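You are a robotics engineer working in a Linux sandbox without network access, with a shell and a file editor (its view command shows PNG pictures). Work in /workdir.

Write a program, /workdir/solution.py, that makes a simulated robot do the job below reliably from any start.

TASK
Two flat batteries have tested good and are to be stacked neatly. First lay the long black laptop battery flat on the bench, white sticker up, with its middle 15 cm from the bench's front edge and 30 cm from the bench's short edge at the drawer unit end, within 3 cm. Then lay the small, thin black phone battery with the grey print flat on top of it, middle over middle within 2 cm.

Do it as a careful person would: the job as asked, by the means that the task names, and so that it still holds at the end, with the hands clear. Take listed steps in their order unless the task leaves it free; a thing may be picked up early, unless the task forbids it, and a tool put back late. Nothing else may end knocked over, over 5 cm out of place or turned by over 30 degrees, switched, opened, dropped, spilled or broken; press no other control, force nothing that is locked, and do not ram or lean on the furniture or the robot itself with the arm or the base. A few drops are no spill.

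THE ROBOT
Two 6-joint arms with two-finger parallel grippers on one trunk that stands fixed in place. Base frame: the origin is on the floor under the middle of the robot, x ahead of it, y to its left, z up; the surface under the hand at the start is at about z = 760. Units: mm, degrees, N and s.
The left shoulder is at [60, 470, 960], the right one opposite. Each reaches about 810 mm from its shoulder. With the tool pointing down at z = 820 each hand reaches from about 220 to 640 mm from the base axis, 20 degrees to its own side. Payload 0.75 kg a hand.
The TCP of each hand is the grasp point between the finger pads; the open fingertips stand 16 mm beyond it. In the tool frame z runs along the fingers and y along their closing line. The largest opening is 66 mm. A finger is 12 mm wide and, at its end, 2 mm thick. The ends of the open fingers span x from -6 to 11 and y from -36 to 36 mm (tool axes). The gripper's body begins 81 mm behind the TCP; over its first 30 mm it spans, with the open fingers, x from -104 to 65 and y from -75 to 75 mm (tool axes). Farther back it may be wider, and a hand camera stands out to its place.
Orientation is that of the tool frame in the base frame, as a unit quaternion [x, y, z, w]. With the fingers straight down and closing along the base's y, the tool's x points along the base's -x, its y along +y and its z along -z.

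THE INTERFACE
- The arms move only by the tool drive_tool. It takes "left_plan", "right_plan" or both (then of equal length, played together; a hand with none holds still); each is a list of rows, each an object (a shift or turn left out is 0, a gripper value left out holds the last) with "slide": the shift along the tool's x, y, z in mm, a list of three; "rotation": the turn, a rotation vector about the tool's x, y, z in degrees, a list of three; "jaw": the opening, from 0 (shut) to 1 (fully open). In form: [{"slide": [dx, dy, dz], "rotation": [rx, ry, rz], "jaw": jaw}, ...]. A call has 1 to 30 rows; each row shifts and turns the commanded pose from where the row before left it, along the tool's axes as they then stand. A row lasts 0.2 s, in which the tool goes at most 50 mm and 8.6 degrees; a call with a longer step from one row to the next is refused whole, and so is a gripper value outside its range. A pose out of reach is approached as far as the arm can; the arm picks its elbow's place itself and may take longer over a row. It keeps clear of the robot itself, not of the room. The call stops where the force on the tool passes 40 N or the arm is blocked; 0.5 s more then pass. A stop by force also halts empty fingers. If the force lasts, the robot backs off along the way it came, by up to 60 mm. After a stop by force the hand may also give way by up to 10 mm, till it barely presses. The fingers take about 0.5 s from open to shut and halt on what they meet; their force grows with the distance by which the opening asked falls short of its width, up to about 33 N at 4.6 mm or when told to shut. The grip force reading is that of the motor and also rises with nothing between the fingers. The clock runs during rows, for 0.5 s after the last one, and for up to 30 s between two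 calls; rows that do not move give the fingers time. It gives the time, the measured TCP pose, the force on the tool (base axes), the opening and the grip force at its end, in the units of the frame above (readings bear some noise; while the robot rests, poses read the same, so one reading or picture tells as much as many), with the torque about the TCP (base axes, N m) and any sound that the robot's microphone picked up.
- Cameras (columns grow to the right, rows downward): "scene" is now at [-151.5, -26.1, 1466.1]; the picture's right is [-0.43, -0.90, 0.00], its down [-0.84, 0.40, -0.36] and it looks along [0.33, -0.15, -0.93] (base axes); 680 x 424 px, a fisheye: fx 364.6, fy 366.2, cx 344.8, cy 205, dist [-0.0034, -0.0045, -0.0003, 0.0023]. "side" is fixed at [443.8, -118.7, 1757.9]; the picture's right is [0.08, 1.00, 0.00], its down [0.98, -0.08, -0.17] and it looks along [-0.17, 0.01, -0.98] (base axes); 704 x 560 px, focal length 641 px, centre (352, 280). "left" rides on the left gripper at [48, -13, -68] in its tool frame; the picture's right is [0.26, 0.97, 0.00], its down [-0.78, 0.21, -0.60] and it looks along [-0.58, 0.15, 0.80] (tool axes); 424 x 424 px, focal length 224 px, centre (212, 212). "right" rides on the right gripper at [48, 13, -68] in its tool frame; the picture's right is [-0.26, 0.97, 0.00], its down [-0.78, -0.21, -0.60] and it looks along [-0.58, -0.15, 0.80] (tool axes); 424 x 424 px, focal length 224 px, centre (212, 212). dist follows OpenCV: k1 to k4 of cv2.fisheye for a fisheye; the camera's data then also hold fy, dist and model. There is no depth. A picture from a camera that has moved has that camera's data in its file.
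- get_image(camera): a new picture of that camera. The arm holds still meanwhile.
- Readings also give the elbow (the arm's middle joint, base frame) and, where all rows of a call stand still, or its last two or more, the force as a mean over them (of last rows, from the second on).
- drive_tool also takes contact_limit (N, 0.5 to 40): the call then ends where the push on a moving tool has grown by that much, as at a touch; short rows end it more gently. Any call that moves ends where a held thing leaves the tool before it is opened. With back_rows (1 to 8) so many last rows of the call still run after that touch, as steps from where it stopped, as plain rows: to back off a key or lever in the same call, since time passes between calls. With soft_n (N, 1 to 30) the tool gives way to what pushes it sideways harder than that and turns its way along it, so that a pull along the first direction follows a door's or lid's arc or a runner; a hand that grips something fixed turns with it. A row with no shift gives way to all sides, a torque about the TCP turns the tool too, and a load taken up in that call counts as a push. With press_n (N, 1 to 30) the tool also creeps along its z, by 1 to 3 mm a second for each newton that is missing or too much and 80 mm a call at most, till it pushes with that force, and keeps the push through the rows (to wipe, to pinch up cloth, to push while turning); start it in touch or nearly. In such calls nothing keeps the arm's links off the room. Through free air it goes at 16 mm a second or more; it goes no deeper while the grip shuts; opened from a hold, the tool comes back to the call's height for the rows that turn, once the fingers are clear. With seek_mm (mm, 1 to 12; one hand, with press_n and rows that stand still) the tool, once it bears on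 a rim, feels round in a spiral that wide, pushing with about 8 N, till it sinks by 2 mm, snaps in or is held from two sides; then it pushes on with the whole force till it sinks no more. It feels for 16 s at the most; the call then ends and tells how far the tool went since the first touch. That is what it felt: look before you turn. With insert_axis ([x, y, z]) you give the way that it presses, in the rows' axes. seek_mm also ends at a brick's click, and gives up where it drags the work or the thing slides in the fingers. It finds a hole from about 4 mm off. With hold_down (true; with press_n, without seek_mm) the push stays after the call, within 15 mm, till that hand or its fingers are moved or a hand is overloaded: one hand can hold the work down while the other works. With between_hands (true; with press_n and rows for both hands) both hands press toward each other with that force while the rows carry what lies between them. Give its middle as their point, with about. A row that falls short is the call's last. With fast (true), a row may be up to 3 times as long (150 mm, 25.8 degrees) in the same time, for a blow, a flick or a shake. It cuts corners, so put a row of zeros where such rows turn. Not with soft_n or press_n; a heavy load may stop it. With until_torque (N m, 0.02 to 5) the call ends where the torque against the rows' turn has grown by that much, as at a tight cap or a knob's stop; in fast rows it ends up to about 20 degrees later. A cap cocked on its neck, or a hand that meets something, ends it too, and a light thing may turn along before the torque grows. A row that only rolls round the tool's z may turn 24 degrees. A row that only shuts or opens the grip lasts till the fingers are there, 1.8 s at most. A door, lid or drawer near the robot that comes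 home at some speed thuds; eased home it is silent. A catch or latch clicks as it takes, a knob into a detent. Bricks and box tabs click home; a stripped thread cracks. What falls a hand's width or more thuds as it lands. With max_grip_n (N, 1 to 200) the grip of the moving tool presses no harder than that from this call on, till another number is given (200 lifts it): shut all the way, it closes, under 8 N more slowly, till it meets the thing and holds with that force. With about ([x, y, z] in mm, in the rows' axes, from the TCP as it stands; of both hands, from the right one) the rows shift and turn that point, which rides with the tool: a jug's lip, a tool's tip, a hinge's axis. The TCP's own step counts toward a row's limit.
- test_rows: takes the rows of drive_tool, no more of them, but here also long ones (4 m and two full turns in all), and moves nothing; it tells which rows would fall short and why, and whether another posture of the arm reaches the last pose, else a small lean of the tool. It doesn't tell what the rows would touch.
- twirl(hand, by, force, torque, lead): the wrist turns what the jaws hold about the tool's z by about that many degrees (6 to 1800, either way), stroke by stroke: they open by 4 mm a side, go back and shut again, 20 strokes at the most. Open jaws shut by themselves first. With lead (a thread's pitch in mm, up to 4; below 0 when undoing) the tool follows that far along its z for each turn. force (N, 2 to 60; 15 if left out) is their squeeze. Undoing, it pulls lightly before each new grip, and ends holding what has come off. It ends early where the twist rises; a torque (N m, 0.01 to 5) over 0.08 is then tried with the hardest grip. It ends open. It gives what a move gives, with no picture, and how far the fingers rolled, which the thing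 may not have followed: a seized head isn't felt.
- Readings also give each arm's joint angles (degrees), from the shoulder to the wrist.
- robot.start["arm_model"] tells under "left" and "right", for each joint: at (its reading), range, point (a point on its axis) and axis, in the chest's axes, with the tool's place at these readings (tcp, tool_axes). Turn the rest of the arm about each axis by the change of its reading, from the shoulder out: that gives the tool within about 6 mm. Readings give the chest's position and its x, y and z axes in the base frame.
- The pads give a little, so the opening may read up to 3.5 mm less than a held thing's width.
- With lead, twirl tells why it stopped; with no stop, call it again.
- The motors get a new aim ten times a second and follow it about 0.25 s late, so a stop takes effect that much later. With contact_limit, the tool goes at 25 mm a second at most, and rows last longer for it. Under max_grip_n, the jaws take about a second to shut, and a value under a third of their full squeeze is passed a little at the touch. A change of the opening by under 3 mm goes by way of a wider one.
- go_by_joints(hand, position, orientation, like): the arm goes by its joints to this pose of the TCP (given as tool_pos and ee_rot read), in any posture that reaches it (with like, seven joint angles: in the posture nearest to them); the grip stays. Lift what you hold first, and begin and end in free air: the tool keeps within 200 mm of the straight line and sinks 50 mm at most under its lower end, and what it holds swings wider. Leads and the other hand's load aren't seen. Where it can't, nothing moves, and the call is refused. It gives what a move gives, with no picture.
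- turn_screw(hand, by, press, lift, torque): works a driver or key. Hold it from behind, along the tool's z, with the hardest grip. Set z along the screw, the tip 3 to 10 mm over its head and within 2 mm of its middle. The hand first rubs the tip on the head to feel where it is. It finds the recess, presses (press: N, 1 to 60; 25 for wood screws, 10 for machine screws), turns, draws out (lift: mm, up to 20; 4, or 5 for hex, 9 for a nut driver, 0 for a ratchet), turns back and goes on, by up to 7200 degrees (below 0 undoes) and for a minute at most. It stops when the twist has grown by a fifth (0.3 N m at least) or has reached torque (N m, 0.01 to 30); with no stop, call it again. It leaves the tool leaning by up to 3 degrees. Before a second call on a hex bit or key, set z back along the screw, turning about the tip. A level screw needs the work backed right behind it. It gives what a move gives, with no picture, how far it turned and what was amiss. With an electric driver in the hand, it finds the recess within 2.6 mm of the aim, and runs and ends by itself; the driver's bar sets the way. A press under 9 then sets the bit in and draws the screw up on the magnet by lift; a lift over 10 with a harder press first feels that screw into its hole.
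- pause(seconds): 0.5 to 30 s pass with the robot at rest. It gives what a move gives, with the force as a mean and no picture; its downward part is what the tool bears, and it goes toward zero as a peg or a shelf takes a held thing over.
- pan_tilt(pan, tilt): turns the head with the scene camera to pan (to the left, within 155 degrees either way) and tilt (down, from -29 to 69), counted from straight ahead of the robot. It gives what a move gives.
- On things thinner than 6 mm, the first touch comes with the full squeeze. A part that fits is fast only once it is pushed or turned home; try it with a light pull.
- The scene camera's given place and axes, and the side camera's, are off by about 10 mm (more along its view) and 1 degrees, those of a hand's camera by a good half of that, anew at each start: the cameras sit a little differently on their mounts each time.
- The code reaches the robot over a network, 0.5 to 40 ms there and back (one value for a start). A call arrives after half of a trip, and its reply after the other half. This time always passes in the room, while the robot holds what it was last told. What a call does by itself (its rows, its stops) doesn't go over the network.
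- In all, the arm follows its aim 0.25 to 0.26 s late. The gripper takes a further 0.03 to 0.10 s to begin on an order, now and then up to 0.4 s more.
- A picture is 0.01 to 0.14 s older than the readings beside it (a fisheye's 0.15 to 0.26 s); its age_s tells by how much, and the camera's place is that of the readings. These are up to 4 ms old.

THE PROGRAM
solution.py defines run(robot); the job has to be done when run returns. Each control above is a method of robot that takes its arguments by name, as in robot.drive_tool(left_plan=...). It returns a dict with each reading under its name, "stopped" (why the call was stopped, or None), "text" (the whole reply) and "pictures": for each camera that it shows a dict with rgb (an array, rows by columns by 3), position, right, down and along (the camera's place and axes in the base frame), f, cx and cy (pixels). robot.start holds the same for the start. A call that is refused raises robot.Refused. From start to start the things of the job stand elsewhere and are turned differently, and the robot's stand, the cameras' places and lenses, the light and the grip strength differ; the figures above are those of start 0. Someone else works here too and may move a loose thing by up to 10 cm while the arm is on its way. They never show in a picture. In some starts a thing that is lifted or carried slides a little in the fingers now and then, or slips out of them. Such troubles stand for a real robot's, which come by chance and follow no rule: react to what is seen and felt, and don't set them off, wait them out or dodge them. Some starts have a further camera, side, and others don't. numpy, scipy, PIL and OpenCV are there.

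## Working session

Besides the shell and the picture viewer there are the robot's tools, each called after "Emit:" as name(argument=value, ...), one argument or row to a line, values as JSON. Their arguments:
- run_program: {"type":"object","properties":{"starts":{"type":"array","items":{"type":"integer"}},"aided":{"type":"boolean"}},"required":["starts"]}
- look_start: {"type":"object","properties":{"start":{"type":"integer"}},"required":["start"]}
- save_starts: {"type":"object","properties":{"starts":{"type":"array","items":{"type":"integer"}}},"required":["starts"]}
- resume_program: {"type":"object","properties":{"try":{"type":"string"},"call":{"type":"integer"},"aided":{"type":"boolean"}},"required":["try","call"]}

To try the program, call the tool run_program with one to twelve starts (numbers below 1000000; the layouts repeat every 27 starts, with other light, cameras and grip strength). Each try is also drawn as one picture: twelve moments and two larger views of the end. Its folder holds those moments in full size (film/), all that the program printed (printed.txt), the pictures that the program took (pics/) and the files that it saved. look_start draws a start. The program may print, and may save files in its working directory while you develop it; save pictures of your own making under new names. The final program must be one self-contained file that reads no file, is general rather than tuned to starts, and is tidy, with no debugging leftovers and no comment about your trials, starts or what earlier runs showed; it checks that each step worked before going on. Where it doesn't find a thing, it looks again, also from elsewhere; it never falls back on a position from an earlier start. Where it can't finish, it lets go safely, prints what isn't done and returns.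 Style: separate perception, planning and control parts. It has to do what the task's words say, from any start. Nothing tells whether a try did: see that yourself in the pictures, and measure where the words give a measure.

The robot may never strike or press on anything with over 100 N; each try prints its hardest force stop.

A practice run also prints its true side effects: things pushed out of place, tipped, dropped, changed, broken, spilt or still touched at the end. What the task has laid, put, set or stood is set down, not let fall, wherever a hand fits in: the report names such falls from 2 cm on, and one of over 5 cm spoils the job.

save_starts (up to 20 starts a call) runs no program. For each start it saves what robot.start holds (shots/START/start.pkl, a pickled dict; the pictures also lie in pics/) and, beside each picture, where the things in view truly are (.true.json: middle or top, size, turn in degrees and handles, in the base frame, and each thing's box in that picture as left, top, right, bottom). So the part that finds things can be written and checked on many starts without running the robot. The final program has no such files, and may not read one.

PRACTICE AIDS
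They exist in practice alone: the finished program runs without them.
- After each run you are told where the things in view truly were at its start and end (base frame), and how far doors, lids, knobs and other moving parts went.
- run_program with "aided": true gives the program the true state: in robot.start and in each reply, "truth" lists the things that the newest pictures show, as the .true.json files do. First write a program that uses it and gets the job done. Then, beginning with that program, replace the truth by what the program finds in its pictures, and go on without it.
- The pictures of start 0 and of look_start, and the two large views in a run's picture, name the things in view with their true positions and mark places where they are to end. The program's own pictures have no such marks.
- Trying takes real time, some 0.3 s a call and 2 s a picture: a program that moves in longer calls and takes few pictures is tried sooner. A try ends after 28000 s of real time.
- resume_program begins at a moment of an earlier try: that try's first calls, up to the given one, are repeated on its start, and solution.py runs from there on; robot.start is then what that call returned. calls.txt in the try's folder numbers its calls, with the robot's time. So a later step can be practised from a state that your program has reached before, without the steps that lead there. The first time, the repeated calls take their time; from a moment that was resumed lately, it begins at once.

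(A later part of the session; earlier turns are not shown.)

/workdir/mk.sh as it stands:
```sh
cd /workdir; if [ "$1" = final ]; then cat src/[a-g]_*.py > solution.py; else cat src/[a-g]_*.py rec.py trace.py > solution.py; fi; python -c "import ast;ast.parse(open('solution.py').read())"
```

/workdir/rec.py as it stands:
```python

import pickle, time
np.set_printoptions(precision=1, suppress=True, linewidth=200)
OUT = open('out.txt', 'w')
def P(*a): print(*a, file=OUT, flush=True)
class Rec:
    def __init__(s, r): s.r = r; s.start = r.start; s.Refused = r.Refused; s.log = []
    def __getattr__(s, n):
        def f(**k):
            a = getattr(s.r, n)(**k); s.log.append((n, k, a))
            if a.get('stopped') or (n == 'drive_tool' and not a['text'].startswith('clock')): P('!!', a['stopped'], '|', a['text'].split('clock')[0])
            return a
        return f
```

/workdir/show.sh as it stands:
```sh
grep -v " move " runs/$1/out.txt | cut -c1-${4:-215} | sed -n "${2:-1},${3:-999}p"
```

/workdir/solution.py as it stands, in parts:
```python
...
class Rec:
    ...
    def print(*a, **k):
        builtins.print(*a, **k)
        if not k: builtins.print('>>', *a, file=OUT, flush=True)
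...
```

```bash
cd /workdir; sh show.sh 029_start4016 1 200 200 | grep -v "uverr\|observe"; sh mk.sh final; sed -n '/^class Job/,$p' solution.py | sed -n '/---- Acting/,/def attempt/p'
```

```text
#5 calibrate_mount [ 47.2 -12.4 -66.8] 1.00 
#11 calibrate_mount [ 49.7  14.1 -69. ] 1.00 
#22 measure_scene [([ 196.6 -158.9  760. ] y-45.5 t0.0), {laptop: ([522.8 -55.7 776. ] y-134.2 t0.0), phone : ([643.3  75.2 765. ] y-174.4 t0.0)}] uv [155. 305.  16.] T[524.0, -47.0, 768.0] y-134 t0 T
#22 choose_grip Grip(side='right', heading=180, lean=18, twist=0, back=0, slant=0.0) spare 48 93 place ([491.4 -87.9 776. ] y-134.2 t0.0) 
#35 set_jaws r 0 -> 36.6 at [525.2 -49.6 761.8] 
#39 look_at_load load [ -3.    0.1 -12.8] [180.   17.9  -1.3] s0.90 at ([491.  -84.8 774.9] y-134.2 t0.4) T[491.0, -81.0, 768.0] y-132 t0 
#46 lower_until_touch err [0.2 0.5 0.2] [13s]
#47 set_jaws r 59.0 -> 57.8 at [489.4 -76.7 762. ] 
#50 set_jaws r 66.0 -> 65.6 at [491.2 -75.1 811.7] 
#59 measure_scene [([ 197.3 -157.   760. ] y-45.5 t0.0), {laptop: ([486.1 -87.  776. ] y-132.3 t0.0), phone : ([636.7  72.2 765. ] y-174.6 t0.0)}] uv [152.5 255.   16. ] T[493.0, -78.0, 768.0] y-131 t
#59 plan_fetch Grip(side='left', heading=180, lean=38, twist=0, back=16, slant=-20) spare 36 from ([636.7  72.2 765. ] y-174.6 t0.0) to ([579.1 111.9 765. ] y165.4 t0.0) 
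#75 lower_until_touch err [-0.1 -0.7  1.3] [13s]
#77 set_jaws l 0 -> 41.8 at [626.5  81.7 763.5] 
#82 look_at_load load [-21.4  -0.6  15.4] [-178.5   37.5    0.3] s0.94 at ([595.2 123.8 764.7] y163.5 t0.2) T[595.0, 125.0, 763.0] y164 t0 
#86 lower_until_touch err [ 1.1 -2.1  7. ] [6s]
#87 set_jaws l 66.0 -> 65.8 at [561.9 131.  770.3] 
#89 set_jaws l 66.0 -> 65.8 at [559.3 132.5 806.6] 
#99 measure_scene [([ 198.3 -155.8  760. ] y-46.5 t0.0), {laptop: ([491.8 -87.5 776. ] y-132.4 t0.0), phone : ([587.7 111.5 765. ] y164.1 t0.0)}] uv [152.5 260.   16. ] T[493.0, -78.0, 768.0] y-131 t0
#99 choose_grip Grip(side='right', heading=180, lean=18, twist=180, back=0, slant=0.0) spare 92 52 place ([519.1 -58.1 776. ] y43.5 t0.0) 
#115 set_jaws r 0 -> 36.6 at [492.  -81.6 762. ] 
#122 look_at_load load [ -3.5  -0.  -12.4] [-180.    17.7   -2.4] s0.92 at ([521.9 -52.8 791.5] y-136.0 t1.6) T[522.0, -49.0, 785.0] y-133 t1 
#128 lower_until_touch err [ 1.1  1.  -0.3] [11s]
#129 set_jaws r 59.0 -> 58.1 at [517.6 -48.  761.6] 
#132 set_jaws r 66.0 -> 65.6 at [517.5 -48.1 809.3] 
#141 measure_scene [([ 197.9 -158.6  760. ] y-46.0 t0.0), {laptop: ([517.9 -58.1 776. ] y-135.0 t0.0), phone : ([585.2 110.4 765. ] y164.0 t0.0)}] uv [150. 300.  16.] T[521.0, -48.0, 768.0] y-134 t0 T
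#141 choose_grip Grip(side='left', heading=180, lean=38, twist=270, back=0, slant=0.0) spare 90 36 place ([517.9 -58.1 781. ] y-135.0 t0.0) 
#148 set_jaws l 65.0 -> 65.8 at [518.8 -52.5 812.3] 
#164 lower_until_touch err [ 0.5 -0.1  1.1] [10s]
#166 set_jaws l 0 -> 41.8 at [586.8 122.5 763.5] 
#177 look_at_load load [ 0.1  0.1 -1.2] [179.9  38.1   0.1] s0.94 at ([519.5 -50.  795. ] y137.3 t0.2) T[520.0, -50.0, 794.0] y137 t2 
#183 lower_until_touch err [ 0.5  0.4 -0.2] [13s]
#184 set_jaws l 65.0 -> 64.8 at [521.8 -49.1 778.8] 
#187 set_jaws l 66.0 -> 64.8 at [518.9 -49.6 823.4] 
#197 measure_scene [([ 198.5 -157.3  760. ] y-46.0 t0.0), {laptop: ([513.2 -58.5 776. ] y-135.6 t0.0), phone : ([515.  -59.6 781. ] y135.7 t0.0)}] uv [147.5 295.   16. ] T[515.0, -49.0, 768.0] y-135 t
>> Done: the laptop battery lies 148 mm from the front edge and 295 mm from the short edge, with the phone battery 2 mm off its middle.
    # ---- Acting ----

    @contextlib.contextmanager
    def handling(self, battery, place, grip=None):
        """A hand that can take the battery to place. Whatever happens, it ends empty and clear."""
        grip = grip or choose_grip(self.models, battery, self.poses, place, self.bench, self.failed_grips)
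        self.rest(but=self.arms[grip.side])
        hand = Handling(self.arms[grip.side], battery, grip, self.poses)
        try:
            yield hand
        except Setback:
            if hand.load is None:
                self.failed_grips.append((battery, grip.side, grip.width(battery)))
            raise
        finally:
            if battery is PHONE:
                self.phone_fell = hand.load is not None
            hand.let_go()

    def transfer(self, battery, place, grip=None, clearance=LIFT):
        surveyed = self.poses[battery]
        with self.handling(battery, place, grip) as hand:
            hand.pick()
            # The readings are off by about as much at the place as they were at the pick.
            offset = self.poses[battery].p - surveyed.p
            place = place.shifted(offset if np.linalg.norm(offset) < 20 else offset * UP)
            hand.carry([hand.grip.laid(place)], self.DRAG if hand.grip.back else clearance)

    def stack(self):
        with self.handling(PHONE, on_top_of(self.poses[LAPTOP])) as hand:
            skew = hand.preview_stack()
            hand.pick()
            route = stacking_route(hand.arm.model, hand.grip, self.poses[LAPTOP], self.poses[PHONE])
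            hand.carry(route, self.LIFT, skew)

    def part_batteries(self):
        self.transfer(LAPTOP, parted_place(self.poses[LAPTOP], self.poses[PHONE]), clearance=self.DRAG)

    def shift_phone(self, place, grip=None):
        crosses = gap_on_way(self.poses[LAPTOP], self.poses[PHONE], place) < 5
        over_laptop = self.poses[LAPTOP].p[2] + PHONE.size[2] - max(self.poses[PHONE].p[2], place.p[2])
        self.transfer(PHONE, place, grip, self.LIFT + crosses * max(over_laptop, 0))
        self.too_close = False

    def set_phone_aside(self):
        for place in aside_places(self.bench, self.poses[LAPTOP], self.poses[PHONE]):
            with contextlib.suppress(NoGrip):
                return self.shift_phone(place)
        raise NoGrip(PHONE)

    def make_way(self, battery):
        """Change what keeps the hands from gripping a battery: its distance, or the other's nearness."""
        laptop, phone = self.poses[LAPTOP], self.poses[PHONE]
        if battery is PHONE and not self.phone_on_top() and far_off(self.models, phone.p):
            with contextlib.suppress(NoGrip):
                return self.shift_phone(*plan_fetch(self.models, laptop, phone, self.bench))
        if not 0 < self.gap() < 40:
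            raise NoGrip(battery)
        self.too_close = True
        return self.part_batteries()

    def next_step(self):
        """Do the first thing that is missing, or clear what is in its way."""
        place = laptop_place(self.bench, self.poses[PHONE])
        try:
            if self.gap() < 6 and not self.phone_on_top():
                self.part_batteries()
            elif self.laptop_in_place():
                self.stack()
            elif place is None or self.gap() < 15 or self.too_close:
                self.set_phone_aside()
            else:
                self.transfer(LAPTOP, place)
        except NoGrip as trouble:
            self.make_way(trouble.battery)

    def attempt(self, step):
```

```bash
cd /workdir; sh mk.sh final; cp solution.py final_v5.py; rm -rf src_v5; cp -r src src_v5; md5sum solution.py; awk 'length>110{print FILENAME": "FNR": "length}' solution.py; grep -c "open(\|pickle\|truth" solution.py; python - <<'E'
import ast,re
src=open('solution.py').read(); t=ast.parse(src)
for n in ast.walk(t):
    if isinstance(n,(ast.FunctionDef,ast.ClassDef)) and not n.name.startswith('__') and len(re.findall(r'\b'+n.name+r'\b',src))<2: print('unused',n.name)
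E
```

```text
e0124e900eba81bf515f45bfe501d595  solution.py
0
```

Emit:
run_program(
  starts=[5011,5012,5013,5014,5015,5016,5017,5018,5019,5020,5021,5022],
)

```text
start 5011: the program ran to its end; ended at 298 s after 187 calls; force stops 0; side effects: none; picture: runs/030_start5011/film.png
truly, at the start (base frame, mm): laptop battery middle [553.0, -192.0, 768.0], turned -135.0 degrees; bench end top [537.0, -99.0, 760.0], turned -135.0 degrees; phone battery middle [631.0, 165.0, 762.0], turned 59.0 degrees; print key middle [514.0, -429.0, 831.0], slid to -0.0 (shut 0.0, open 2.0); label printer middle [561.0, -436.0, 802.0], turned -135.0 degrees; red test probe middle [675.0, -201.0, 765.0], turned -138.0 degrees; black test probe middle [690.0, -223.0, 765.0], turned -138.0 degrees; second network plug middle [677.0, 16.0, 765.0], turned -135.0 degrees; blue patch lead middle [707.0, -38.0, 763.0]
truly, at the end (base frame, mm): laptop battery middle [522.0, -48.0, 768.0], turned -138.0 degrees; bench end top [537.0, -99.0, 760.0], turned -135.0 degrees; phone battery middle [521.0, -55.0, 778.0], turned 44.0 degrees
truly, parts that move: print key slides from 0 (shut) to 2 (open) mm: -0 at the start, -0 to -0 on the way, -0 at the end; computer power button slides from 0 (shut) to 2 (open) mm: -0 at the start, -0 to -0 on the way, -0 at the end; meter dial turns from -60 (shut) to 60 (open) degrees: -60 at the start, -60 to -60 on the way, -60 at the end; top drawer slides from 0 (shut) to 400 (open) mm: 0 at the start, 0 to 0 on the way, 0 at the end; cable test key slides from 0 (shut) to 2 (open) mm: -0 at the start, -0 to -0 on the way, -0 at the end; second network plug latch slides from 0 (shut) to 1 (open) mm: -0 at the start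, -0 to -0 on the way, -0 at the end; mouse main button slides from 0 (shut) to 1 (open) mm: -0 at the start, -0 to -0 on the way, -0 at the end; mouse menu button slides from 0 (shut) to 1 (open) mm: -0 at the start, -0 to -0 on the way, -0 at the end
Setback: the laptop battery was not where it had been seen.
Done: the laptop battery lies 153 mm from the front edge and 302 mm from the short edge, with the phone battery 6 mm off its middle.

start 5012: the program ran to its end; ended at 244 s after 162 calls; force stops 0; side effects: none; picture: runs/030_start5012/film.png
truly, at the start (base frame, mm): laptop battery middle [557.0, -197.0, 768.0], turned -135.0 degrees; bench end top [537.0, -99.0, 760.0], turned -135.0 degrees; phone battery middle [609.0, 124.0, 762.0], turned -158.0 degrees; print key middle [514.0, -429.0, 831.0], slid to -0.0 (shut 0.0, open 2.0); label printer middle [561.0, -436.0, 802.0], turned -135.0 degrees; red test probe middle [675.0, -201.0, 765.0], turned -138.0 degrees; black test probe middle [690.0, -223.0, 765.0], turned -138.0 degrees; second network plug middle [677.0, 16.0, 765.0], turned -135.0 degrees; computer power button middle [667.0, -434.0, 796.0], slid to -0.0 (shut 0.0, open 2.0); first network plug middle [705.0, 45.0, 765.0], turned -135.0 degrees
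truly, at the end (base frame, mm): laptop battery middle [514.0, -53.0, 768.0], turned -138.0 degrees; bench end top [537.0, -99.0, 760.0], turned -135.0 degrees; phone battery middle [514.0, -56.0, 778.0], turned 133.0 degrees; print key middle [514.0, -429.0, 831.0], slid to -0.0 (shut 0.0, open 2.0)
truly, parts that move: print key slides from 0 (shut) to 2 (open) mm: -0 at the start, -0 to -0 on the way, -0 at the end; computer power button slides from 0 (shut) to 2 (open) mm: -0 at the start, -0 to -0 on the way, -0 at the end; meter dial turns from -60 (shut) to 60 (open) degrees: -60 at the start, -60 to -60 on the way, -60 at the end; top drawer slides from 0 (shut) to 400 (open) mm: 0 at the start, 0 to 0 on the way, 0 at the end; cable test key slides from 0 (shut) to 2 (open) mm: -0 at the start, -0 to -0 on the way, -0 at the end; second network plug latch slides from 0 (shut) to 1 (open) mm: -0 at the start, -0 to -0 on the way, -0 at the end; first network plug latch slides from 0 (shut) to 1 (open) mm: -0 at the start, -0 to -0 on the way, -0 at the end; mouse main button slides from 0 (shut) to 1 (open) mm: -0 at the start, -0 to -0 on the way, -0 at the end
Setback: the laptop battery slipped out of the fingers.
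Done: the laptop battery lies 150 mm from the front edge and 295 mm from the short edge, with the phone battery 3 mm off its middle.

start 5013: the program ran to its end; ended at 194 s after 124 calls; force stops 0; side effects: none; picture: runs/030_start5013/film.png
truly, at the start (base frame, mm): laptop battery middle [461.0, -88.0, 768.0], turned -90.0 degrees; bench end top [400.0, -40.0, 760.0], turned -90.0 degrees; phone battery middle [309.0, 157.0, 762.0], turned 73.0 degrees; second network plug middle [417.0, 140.0, 765.0], turned -90.0 degrees; first network plug middle [417.0, 180.0, 765.0], turned -90.0 degrees; blue patch lead middle [477.0, 123.0, 763.0]; blue memory bundle middle [506.0, 261.0, 785.0], turned -114.0 degrees; green memory bundle middle [520.0, 285.0, 770.0], turned -126.0 degrees; red test probe middle [569.0, -15.0, 765.0], turned -93.0 degrees; cable test key middle [562.0, 256.0, 785.0], slid to -0.0 (shut 0.0, open 2.0); meter dial middle [604.0, 138.0, 800.0], turned to -60.0 degrees (shut -60.0, open 60.0); clear memory tray middle [523.0, 283.0, 768.0], turned -126.0 degrees; red test lead middle [588.0, 204.0, 788.0]; black test probe middle [595.0, -20.0, 765.0], turned -93.0 degrees; multimeter middle [602.0, 144.0, 778.0], turned -166.0 degrees; print key middle [617.0, -290.0, 831.0], slid to -0.0 (shut 0.0, open 2.0)
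truly, at the end (base frame, mm): laptop battery middle [356.0, -26.0, 768.0], turned -93.0 degrees; bench end top [400.0, -40.0, 760.0], turned -90.0 degrees; phone battery middle [357.0, -28.0, 778.0], turned 87.0 degrees; monitor panel middle [747.0, 507.0, 950.0], turned to -0.0 degrees (shut 0.0, open 15.0)
truly, parts that move: cable test key slides from 0 (shut) to 2 (open) mm: -0 at the start, -0 to -0 on the way, -0 at the end; meter dial turns from -60 (shut) to 60 (open) degrees: -60 at the start, -60 to -60 on the way, -60 at the end; print key slides from 0 (shut) to 2 (open) mm: -0 at the start, -0 to -0 on the way, -0 at the end; monitor panel turns from 0 (shut) to 15 (open) degrees: -0 at the start, -0 to -0 on the way, -0 at the end; computer power button slides from 0 (shut) to 2 (open) mm: -0 at the start, -0 to -0 on the way, -0 at the end; mouse main button slides from 0 (shut) to 1 (open) mm: -0 at the start, -0 to -0 on the way, -0 at the end; first network plug latch slides from 0 (shut) to 1 (open) mm: -0 at the start, -0 to -0 on the way, -0 at the end; second network plug latch slides from 0 (shut) to 1 (open) mm: -0 at the start, -0 to -0 on the way, -0 at the end
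Done: the laptop battery lies 152 mm from the front edge and 292 mm from the short edge, with the phone battery 2 mm off its middle.

start 5014: the program ran to its end; ended at 250 s after 157 calls; force stops 0; side effects: none; picture: runs/030_start5014/film.png
truly, at the start (base frame, mm): laptop battery middle [553.0, -181.0, 768.0], turned -135.0 degrees; bench end top [537.0, -99.0, 760.0], turned -135.0 degrees; phone battery middle [637.0, 114.0, 762.0], turned 28.0 degrees; print key middle [514.0, -429.0, 831.0], slid to -0.0 (shut 0.0, open 2.0); label printer middle [561.0, -436.0, 802.0], turned -135.0 degrees; second network plug middle [677.0, 16.0, 765.0], turned -135.0 degrees; red test probe middle [675.0, -201.0, 765.0], turned -138.0 degrees
truly, at the end (base frame, mm): laptop battery middle [521.0, -49.0, 768.0], turned -135.0 degrees; bench end top [537.0, -99.0, 760.0], turned -135.0 degrees; phone battery middle [521.0, -56.0, 778.0], turned 47.0 degrees; print key middle [514.0, -429.0, 831.0], slid to -0.0 (shut 0.0, open 2.0)
truly, parts that move: print key slides from 0 (shut) to 2 (open) mm: -0 at the start, -0 to -0 on the way, -0 at the end; computer power button slides from 0 (shut) to 2 (open) mm: -0 at the start, -0 to -0 on the way, -0 at the end; meter dial turns from -60 (shut) to 60 (open) degrees: -60 at the start, -60 to -60 on the way, -60 at the end; top drawer slides from 0 (shut) to 400 (open) mm: 0 at the start, 0 to 0 on the way, 0 at the end; cable test key slides from 0 (shut) to 2 (open) mm: -0 at the start, -0 to -0 on the way, -0 at the end; second network plug latch slides from 0 (shut) to 1 (open) mm: -0 at the start, -0 to -0 on the way, -0 at the end; mouse main button slides from 0 (shut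) to 1 (open) mm: -0 at the start, -0 to -0 on the way, -0 at the end; mouse wheel turns from 0 (shut) to 360 (open) degrees: 0 at the start, 0 to 0 on the way, 0 at the end
Setback: the laptop battery slipped out of the fingers.
Done: the laptop battery lies 150 mm from the front edge and 300 mm from the short edge, with the phone battery 7 mm off its middle.

start 5015: the program ran to its end; ended at 191 s after 124 calls; force stops 0; side effects: none; picture: runs/030_start5015/film.png
truly, at the start (base frame, mm): laptop battery middle [552.0, -196.0, 768.0], turned -135.0 degrees; bench end top [537.0, -99.0, 760.0], turned -135.0 degrees; phone battery middle [612.0, 143.0, 762.0], turned -178.0 degrees; print key middle [514.0, -429.0, 831.0], slid to -0.0 (shut 0.0, open 2.0); label printer middle [561.0, -436.0, 802.0], turned -135.0 degrees; red test probe middle [675.0, -201.0, 765.0], turned -138.0 degrees; computer power button middle [667.0, -434.0, 796.0], slid to -0.0 (shut 0.0, open 2.0); black test probe middle [690.0, -223.0, 765.0], turned -138.0 degrees; black test lead middle [752.0, -203.0, 774.0]; usb stick middle [752.0, -433.0, 832.0], turned -135.0 degrees; black banana plug middle [771.0, -144.0, 795.0], turned 149.0 degrees; mini computer middle [764.0, -445.0, 789.0], turned -135.0 degrees; blue patch lead middle [707.0, -38.0, 763.0]; white tablet cable usb plug middle [809.0, -230.0, 764.0], turned -120.0 degrees; second network plug middle [677.0, 16.0, 765.0], turned -135.0 degrees; meter dial middle [808.0, -117.0, 800.0], turned to -60.0 degrees (shut -60.0, open 60.0)
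truly, at the end (base frame, mm): laptop battery middle [519.0, -47.0, 768.0], turned -134.0 degrees; bench end top [537.0, -99.0, 760.0], turned -135.0 degrees; phone battery middle [520.0, -51.0, 778.0], turned 137.0 degrees; print key middle [514.0, -429.0, 831.0], slid to -0.0 (shut 0.0, open 2.0)
truly, parts that move: print key slides from 0 (shut) to 2 (open) mm: -0 at the start, -0 to -0 on the way, -0 at the end; computer power button slides from 0 (shut) to 2 (open) mm: -0 at the start, -0 to -0 on the way, -0 at the end; meter dial turns from -60 (shut) to 60 (open) degrees: -60 at the start, -60 to -60 on the way, -60 at the end; top drawer slides from 0 (shut) to 400 (open) mm: 0 at the start, 0 to 0 on the way, 0 at the end; cable test key slides from 0 (shut) to 2 (open) mm: -0 at the start, -0 to -0 on the way, -0 at the end; second network plug latch slides from 0 (shut) to 1 (open) mm: -0 at the start, -0 to -0 on the way, -0 at the end; mouse main button slides from 0 (shut) to 1 (open) mm: -0 at the start, -0 to -0 on the way, -0 at the end; mouse menu button slides from 0 (shut) to 1 (open) mm: -0 at the start, -0 to -0 on the way, -0 at the end
Done: the laptop battery lies 148 mm from the front edge and 300 mm from the short edge, with the phone battery 4 mm off its middle.

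start 5016: the program ran to its end; ended at 264 s after 166 calls; force stops 3, the hardest at 40 N; side effects: none; picture: runs/030_start5016/film.png
truly, at the start (base frame, mm): laptop battery middle [563.0, -174.0, 768.0], turned -135.0 degrees; bench end top [537.0, -99.0, 760.0], turned -135.0 degrees; phone battery middle [630.0, 110.0, 762.0], turned 1.0 degrees; print key middle [514.0, -429.0, 831.0], slid to -0.0 (shut 0.0, open 2.0); label printer middle [561.0, -436.0, 802.0], turned -135.0 degrees; second network plug middle [677.0, 16.0, 765.0], turned -135.0 degrees; first network plug middle [705.0, 45.0, 765.0], turned -135.0 degrees; red test probe middle [675.0, -201.0, 765.0], turned -138.0 degrees; blue patch lead middle [707.0, -38.0, 763.0]; computer power button middle [667.0, -434.0, 796.0], slid to -0.0 (shut 0.0, open 2.0); black test probe middle [690.0, -223.0, 765.0], turned -138.0 degrees; black test lead middle [752.0, -203.0, 774.0]; usb stick middle [752.0, -433.0, 832.0], turned -135.0 degrees
truly, at the end (base frame, mm): laptop battery middle [518.0, -56.0, 768.0], turned -136.0 degrees; bench end top [537.0, -99.0, 760.0], turned -135.0 degrees; phone battery middle [518.0, -59.0, 778.0], turned -45.0 degrees; print key middle [514.0, -429.0, 831.0], slid to -0.0 (shut 0.0, open 2.0)
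truly, parts that move: print key slides from 0 (shut) to 2 (open) mm: -0 at the start, -0 to -0 on the way, -0 at the end; computer power button slides from 0 (shut) to 2 (open) mm: -0 at the start, -0 to -0 on the way, -0 at the end; meter dial turns from -60 (shut) to 60 (open) degrees: -60 at the start, -60 to -60 on the way, -60 at the end; top drawer slides from 0 (shut) to 400 (open) mm: 0 at the start, 0 to 0 on the way, 0 at the end; cable test key slides from 0 (shut) to 2 (open) mm: -0 at the start, -0 to -0 on the way, -0 at the end; second network plug latch slides from 0 (shut) to 1 (open) mm: -0 at the start, -0 to -0 on the way, -0 at the end; first network plug latch slides from 0 (shut) to 1 (open) mm: -0 at the start, -0 to -0 on the way, -0 at the end; laptop lid turns from 0 (shut) to 130 (open) degrees: -0 at the start, -0 to -0 on the way, -0 at the end
Setback: the phone battery was not where it had been seen.
Done: the laptop battery lies 155 mm from the front edge and 295 mm from the short edge, with the phone battery 2 mm off its middle.

start 5017: the program ran to its end; ended at 191 s after 125 calls; force stops 0; side effects: none; picture: runs/030_start5017/film.png
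truly, at the start (base frame, mm): laptop battery middle [578.0, -192.0, 768.0], turned -135.0 degrees; bench end top [537.0, -99.0, 760.0], turned -135.0 degrees; phone battery middle [626.0, 112.0, 762.0], turned -33.0 degrees; second network plug middle [677.0, 16.0, 765.0], turned -135.0 degrees; first network plug middle [705.0, 45.0, 765.0], turned -135.0 degrees; blue patch lead middle [707.0, -38.0, 763.0]; print key middle [514.0, -429.0, 831.0], slid to -0.0 (shut 0.0, open 2.0); label printer middle [561.0, -436.0, 802.0], turned -135.0 degrees
truly, at the end (base frame, mm): laptop battery middle [519.0, -51.0, 768.0], turned -135.0 degrees; bench end top [537.0, -99.0, 760.0], turned -135.0 degrees; phone battery middle [517.0, -52.0, 778.0], turned -44.0 degrees; print key middle [514.0, -429.0, 831.0], slid to -0.0 (shut 0.0, open 2.0)
truly, parts that move: print key slides from 0 (shut) to 2 (open) mm: -0 at the start, -0 to -0 on the way, -0 at the end; computer power button slides from 0 (shut) to 2 (open) mm: -0 at the start, -0 to -0 on the way, -0 at the end; meter dial turns from -60 (shut) to 60 (open) degrees: -60 at the start, -60 to -60 on the way, -60 at the end; top drawer slides from 0 (shut) to 400 (open) mm: 0 at the start, 0 to 0 on the way, 0 at the end; cable test key slides from 0 (shut) to 2 (open) mm: -0 at the start, -0 to -0 on the way, -0 at the end; second network plug latch slides from 0 (shut) to 1 (open) mm: -0 at the start, -0 to -0 on the way, -0 at the end
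Done: the laptop battery lies 150 mm from the front edge and 298 mm from the short edge, with the phone battery 1 mm off its middle.

start 5018: the program ran to its end; ended at 202 s after 124 calls; force stops 0; side effects: none; picture: runs/030_start5018/film.png
truly, at the start (base frame, mm): laptop battery middle [576.0, -199.0, 768.0], turned -135.0 degrees; bench end top [537.0, -99.0, 760.0], turned -135.0 degrees; phone battery middle [632.0, 126.0, 762.0], turned 41.0 degrees; print key middle [514.0, -429.0, 831.0], slid to -0.0 (shut 0.0, open 2.0); label printer middle [561.0, -436.0, 802.0], turned -135.0 degrees
truly, at the end (base frame, mm): laptop battery middle [517.0, -51.0, 768.0], turned -138.0 degrees; bench end top [537.0, -99.0, 760.0], turned -135.0 degrees; phone battery middle [518.0, -56.0, 778.0], turned 44.0 degrees; print key middle [514.0, -429.0, 831.0], slid to -0.0 (shut 0.0, open 2.0)
truly, parts that move: print key slides from 0 (shut) to 2 (open) mm: -0 at the start, -0 to -0 on the way, -0 at the end; computer power button slides from 0 (shut) to 2 (open) mm: -0 at the start, -0 to -0 on the way, -0 at the end; meter dial turns from -60 (shut) to 60 (open) degrees: -60 at the start, -60 to -60 on the way, -60 at the end; top drawer slides from 0 (shut) to 400 (open) mm: 0 at the start, 0 to 0 on the way, 0 at the end; cable test key slides from 0 (shut) to 2 (open) mm: -0 at the start, -0 to -0 on the way, -0 at the end; second network plug latch slides from 0 (shut) to 1 (open) mm: -0 at the start, -0 to -0 on the way, -0 at the end; mouse main button slides from 0 (shut) to 1 (open) mm: -0 at the start, -0 to -0 on the way, -0 at the end; mouse menu button slides from 0 (shut) to 1 (open) mm: -0 at the start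, -0 to -0 on the way, -0 at the end
Done: the laptop battery lies 150 mm from the front edge and 298 mm from the short edge, with the phone battery 6 mm off its middle.

start 5019: the program ran to its end; ended at 221 s after 138 calls; force stops 0; side effects: none; picture: runs/030_start5019/film.png
truly, at the start (base frame, mm): laptop battery middle [472.0, -189.0, 768.0], turned -90.0 degrees; bench end top [400.0, -140.0, 760.0], turned -90.0 degrees; phone battery middle [291.0, 114.0, 762.0], turned 97.0 degrees; second network plug middle [417.0, 40.0, 765.0], turned -90.0 degrees; first network plug middle [417.0, 80.0, 765.0], turned -90.0 degrees; blue patch lead middle [477.0, 23.0, 763.0]; red test probe middle [569.0, -115.0, 765.0], turned -93.0 degrees; blue memory bundle middle [506.0, 161.0, 785.0], turned -114.0 degrees; black test probe middle [595.0, -120.0, 765.0], turned -93.0 degrees; print key middle [617.0, -390.0, 831.0], slid to -0.0 (shut 0.0, open 2.0); green memory bundle middle [520.0, 185.0, 770.0], turned -126.0 degrees; clear memory tray middle [522.0, 183.0, 768.0], turned -126.0 degrees; cable test key middle [562.0, 156.0, 785.0], slid to -0.0 (shut 0.0, open 2.0); black test lead middle [625.0, -62.0, 774.0]; red test lead middle [588.0, 104.0, 788.0]; meter dial middle [604.0, 38.0, 800.0], turned to -60.0 degrees (shut -60.0, open 60.0)
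truly, at the end (base frame, mm): laptop battery middle [352.0, -116.0, 768.0], turned -90.0 degrees; bench end top [400.0, -140.0, 760.0], turned -90.0 degrees; phone battery middle [353.0, -117.0, 778.0], turned 90.0 degrees; monitor panel middle [747.0, 407.0, 950.0], turned to -0.0 degrees (shut 0.0, open 15.0); print key middle [617.0, -390.0, 831.0], slid to -0.0 (shut 0.0, open 2.0); ashtray collar middle [670.0, 439.0, 847.0], turned -102.0 degrees
truly, parts that move: print key slides from 0 (shut) to 2 (open) mm: -0 at the start, -0 to -0 on the way, -0 at the end; cable test key slides from 0 (shut) to 2 (open) mm: -0 at the start, -0 to -0 on the way, -0 at the end; meter dial turns from -60 (shut) to 60 (open) degrees: -60 at the start, -60 to -60 on the way, -60 at the end; monitor panel turns from 0 (shut) to 15 (open) degrees: -0 at the start, -0 to -0 on the way, -0 at the end; computer power button slides from 0 (shut) to 2 (open) mm: -0 at the start, -0 to -0 on the way, -0 at the end; mouse main button slides from 0 (shut) to 1 (open) mm: -0 at the start, -0 to -0 on the way, -0 at the end; first network plug latch slides from 0 (shut) to 1 (open) mm: -0 at the start, -0 to -0 on the way, -0 at the end; mouse menu button slides from 0 (shut) to 1 (open) mm: -0 at the start, -0 to -0 on the way, -0 at the end
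Setback: the laptop battery was not where it had been seen.
Done: the laptop battery lies 150 mm from the front edge and 305 mm from the short edge, with the phone battery 1 mm off its middle.

start 5020: the program ran to its end; ended at 191 s after 123 calls; force stops 0; side effects: none; picture: runs/030_start5020/film.png
truly, at the start (base frame, mm): laptop battery middle [547.0, -186.0, 768.0], turned -135.0 degrees; bench end top [537.0, -99.0, 760.0], turned -135.0 degrees; phone battery middle [630.0, 101.0, 762.0], turned -157.0 degrees; print key middle [514.0, -429.0, 831.0], slid to -0.0 (shut 0.0, open 2.0); red test probe middle [675.0, -201.0, 765.0], turned -138.0 degrees; label printer middle [561.0, -436.0, 802.0], turned -135.0 degrees; black test probe middle [690.0, -223.0, 765.0], turned -138.0 degrees; second network plug middle [677.0, 16.0, 765.0], turned -135.0 degrees; blue patch lead middle [707.0, -38.0, 763.0]; black test lead middle [752.0, -203.0, 774.0]; black banana plug middle [771.0, -144.0, 795.0], turned 149.0 degrees; first network plug middle [705.0, 45.0, 765.0], turned -135.0 degrees; computer power button middle [667.0, -434.0, 796.0], slid to -0.0 (shut 0.0, open 2.0); red banana plug middle [801.0, -162.0, 795.0], turned 149.0 degrees
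truly, at the end (base frame, mm): laptop battery middle [516.0, -50.0, 768.0], turned -137.0 degrees; bench end top [537.0, -99.0, 760.0], turned -135.0 degrees; phone battery middle [517.0, -53.0, 778.0], turned -136.0 degrees; print key middle [514.0, -429.0, 831.0], slid to -0.0 (shut 0.0, open 2.0)
truly, parts that move: print key slides from 0 (shut) to 2 (open) mm: -0 at the start, -0 to -0 on the way, -0 at the end; computer power button slides from 0 (shut) to 2 (open) mm: -0 at the start, -0 to -0 on the way, -0 at the end; meter dial turns from -60 (shut) to 60 (open) degrees: -60 at the start, -60 to -60 on the way, -60 at the end; top drawer slides from 0 (shut) to 400 (open) mm: 0 at the start, 0 to 0 on the way, 0 at the end; cable test key slides from 0 (shut) to 2 (open) mm: -0 at the start, -0 to -0 on the way, -0 at the end; second network plug latch slides from 0 (shut) to 1 (open) mm: -0 at the start, -0 to -0 on the way, -0 at the end; mouse main button slides from 0 (shut) to 1 (open) mm: -0 at the start, -0 to -0 on the way, -0 at the end; mouse menu button slides from 0 (shut) to 1 (open) mm: -0 at the start, -0 to -0 on the way, -0 at the end
Done: the laptop battery lies 148 mm from the front edge and 295 mm from the short edge, with the phone battery 3 mm off its middle.

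start 5021: the program ran to its end; ended at 194 s after 124 calls; force stops 0; side effects: none; picture: runs/030_start5021/film.png
truly, at the start (base frame, mm): laptop battery middle [569.0, -206.0, 768.0], turned -135.0 degrees; bench end top [537.0, -99.0, 760.0], turned -135.0 degrees; phone battery middle [608.0, 116.0, 762.0], turned -80.0 degrees; print key middle [514.0, -429.0, 831.0], slid to -0.0 (shut 0.0, open 2.0); label printer middle [561.0, -436.0, 802.0], turned -135.0 degrees; red test probe middle [675.0, -201.0, 765.0], turned -138.0 degrees; black test probe middle [690.0, -223.0, 765.0], turned -138.0 degrees; second network plug middle [677.0, 16.0, 765.0], turned -135.0 degrees; first network plug middle [705.0, 45.0, 765.0], turned -135.0 degrees; computer power button middle [667.0, -434.0, 796.0], slid to -0.0 (shut 0.0, open 2.0)
truly, at the end (base frame, mm): laptop battery middle [521.0, -48.0, 768.0], turned -139.0 degrees; bench end top [537.0, -99.0, 760.0], turned -135.0 degrees; phone battery middle [522.0, -52.0, 778.0], turned -136.0 degrees; print key middle [514.0, -429.0, 831.0], slid to -0.0 (shut 0.0, open 2.0)
truly, parts that move: print key slides from 0 (shut) to 2 (open) mm: -0 at the start, -0 to -0 on the way, -0 at the end; computer power button slides from 0 (shut) to 2 (open) mm: -0 at the start, -0 to -0 on the way, -0 at the end; meter dial turns from -60 (shut) to 60 (open) degrees: -60 at the start, -60 to -60 on the way, -60 at the end; top drawer slides from 0 (shut) to 400 (open) mm: 0 at the start, 0 to 0 on the way, 0 at the end; cable test key slides from 0 (shut) to 2 (open) mm: -0 at the start, -0 to -0 on the way, -0 at the end; second network plug latch slides from 0 (shut) to 1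 (open) mm: -0 at the start, -0 to -0 on the way, -0 at the end; mouse main button slides from 0 (shut) to 1 (open) mm: -0 at the start, -0 to -0 on the way, -0 at the end
Done: the laptop battery lies 153 mm from the front edge and 300 mm from the short edge, with the phone battery 4 mm off its middle.

start 5022: the program ran to its end; ended at 231 s after 137 calls; force stops 0; side effects: none; picture: runs/030_start5022/film.png
truly, at the start (base frame, mm): laptop battery middle [469.0, -196.0, 768.0], turned -90.0 degrees; bench end top [400.0, -140.0, 760.0], turned -90.0 degrees; phone battery middle [284.0, 92.0, 762.0], turned 122.0 degrees; second network plug middle [417.0, 40.0, 765.0], turned -90.0 degrees; first network plug middle [417.0, 80.0, 765.0], turned -90.0 degrees; blue patch lead middle [477.0, 23.0, 763.0]; blue memory bundle middle [506.0, 161.0, 785.0], turned -114.0 degrees; black banana plug middle [596.0, -7.0, 795.0], turned -166.0 degrees; green memory bundle middle [520.0, 185.0, 770.0], turned -126.0 degrees; meter dial middle [604.0, 38.0, 800.0], turned to -60.0 degrees (shut -60.0, open 60.0); cable test key middle [562.0, 156.0, 785.0], slid to -0.0 (shut 0.0, open 2.0); red test lead middle [588.0, 104.0, 788.0]; clear memory tray middle [522.0, 183.0, 768.0], turned -126.0 degrees; multimeter middle [602.0, 44.0, 778.0], turned -166.0 degrees; red banana plug middle [631.0, 2.0, 795.0], turned -166.0 degrees; red test probe middle [569.0, -115.0, 765.0], turned -93.0 degrees
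truly, at the end (base frame, mm): laptop battery middle [354.0, -119.0, 768.0], turned -90.0 degrees; bench end top [400.0, -140.0, 760.0], turned -90.0 degrees; phone battery middle [357.0, -119.0, 778.0], turned 90.0 degrees; monitor panel middle [747.0, 407.0, 950.0], turned to -0.0 degrees (shut 0.0, open 15.0)
truly, parts that move: meter dial turns from -60 (shut) to 60 (open) degrees: -60 at the start, -60 to -60 on the way, -60 at the end; cable test key slides from 0 (shut) to 2 (open) mm: -0 at the start, -0 to -0 on the way, -0 at the end; print key slides from 0 (shut) to 2 (open) mm: -0 at the start, -0 to -0 on the way, -0 at the end; monitor panel turns from 0 (shut) to 15 (open) degrees: -0 at the start, -0 to -0 on the way, -0 at the end; computer power button slides from 0 (shut) to 2 (open) mm: -0 at the start, -0 to -0 on the way, -0 at the end; mouse main button slides from 0 (shut) to 1 (open) mm: -0 at the start, -0 to -0 on the way, -0 at the end
Setback: the laptop battery was not where it had been seen.
Done: the laptop battery lies 152 mm from the front edge and 297 mm from the short edge, with the phone battery 4 mm off its middle.
```

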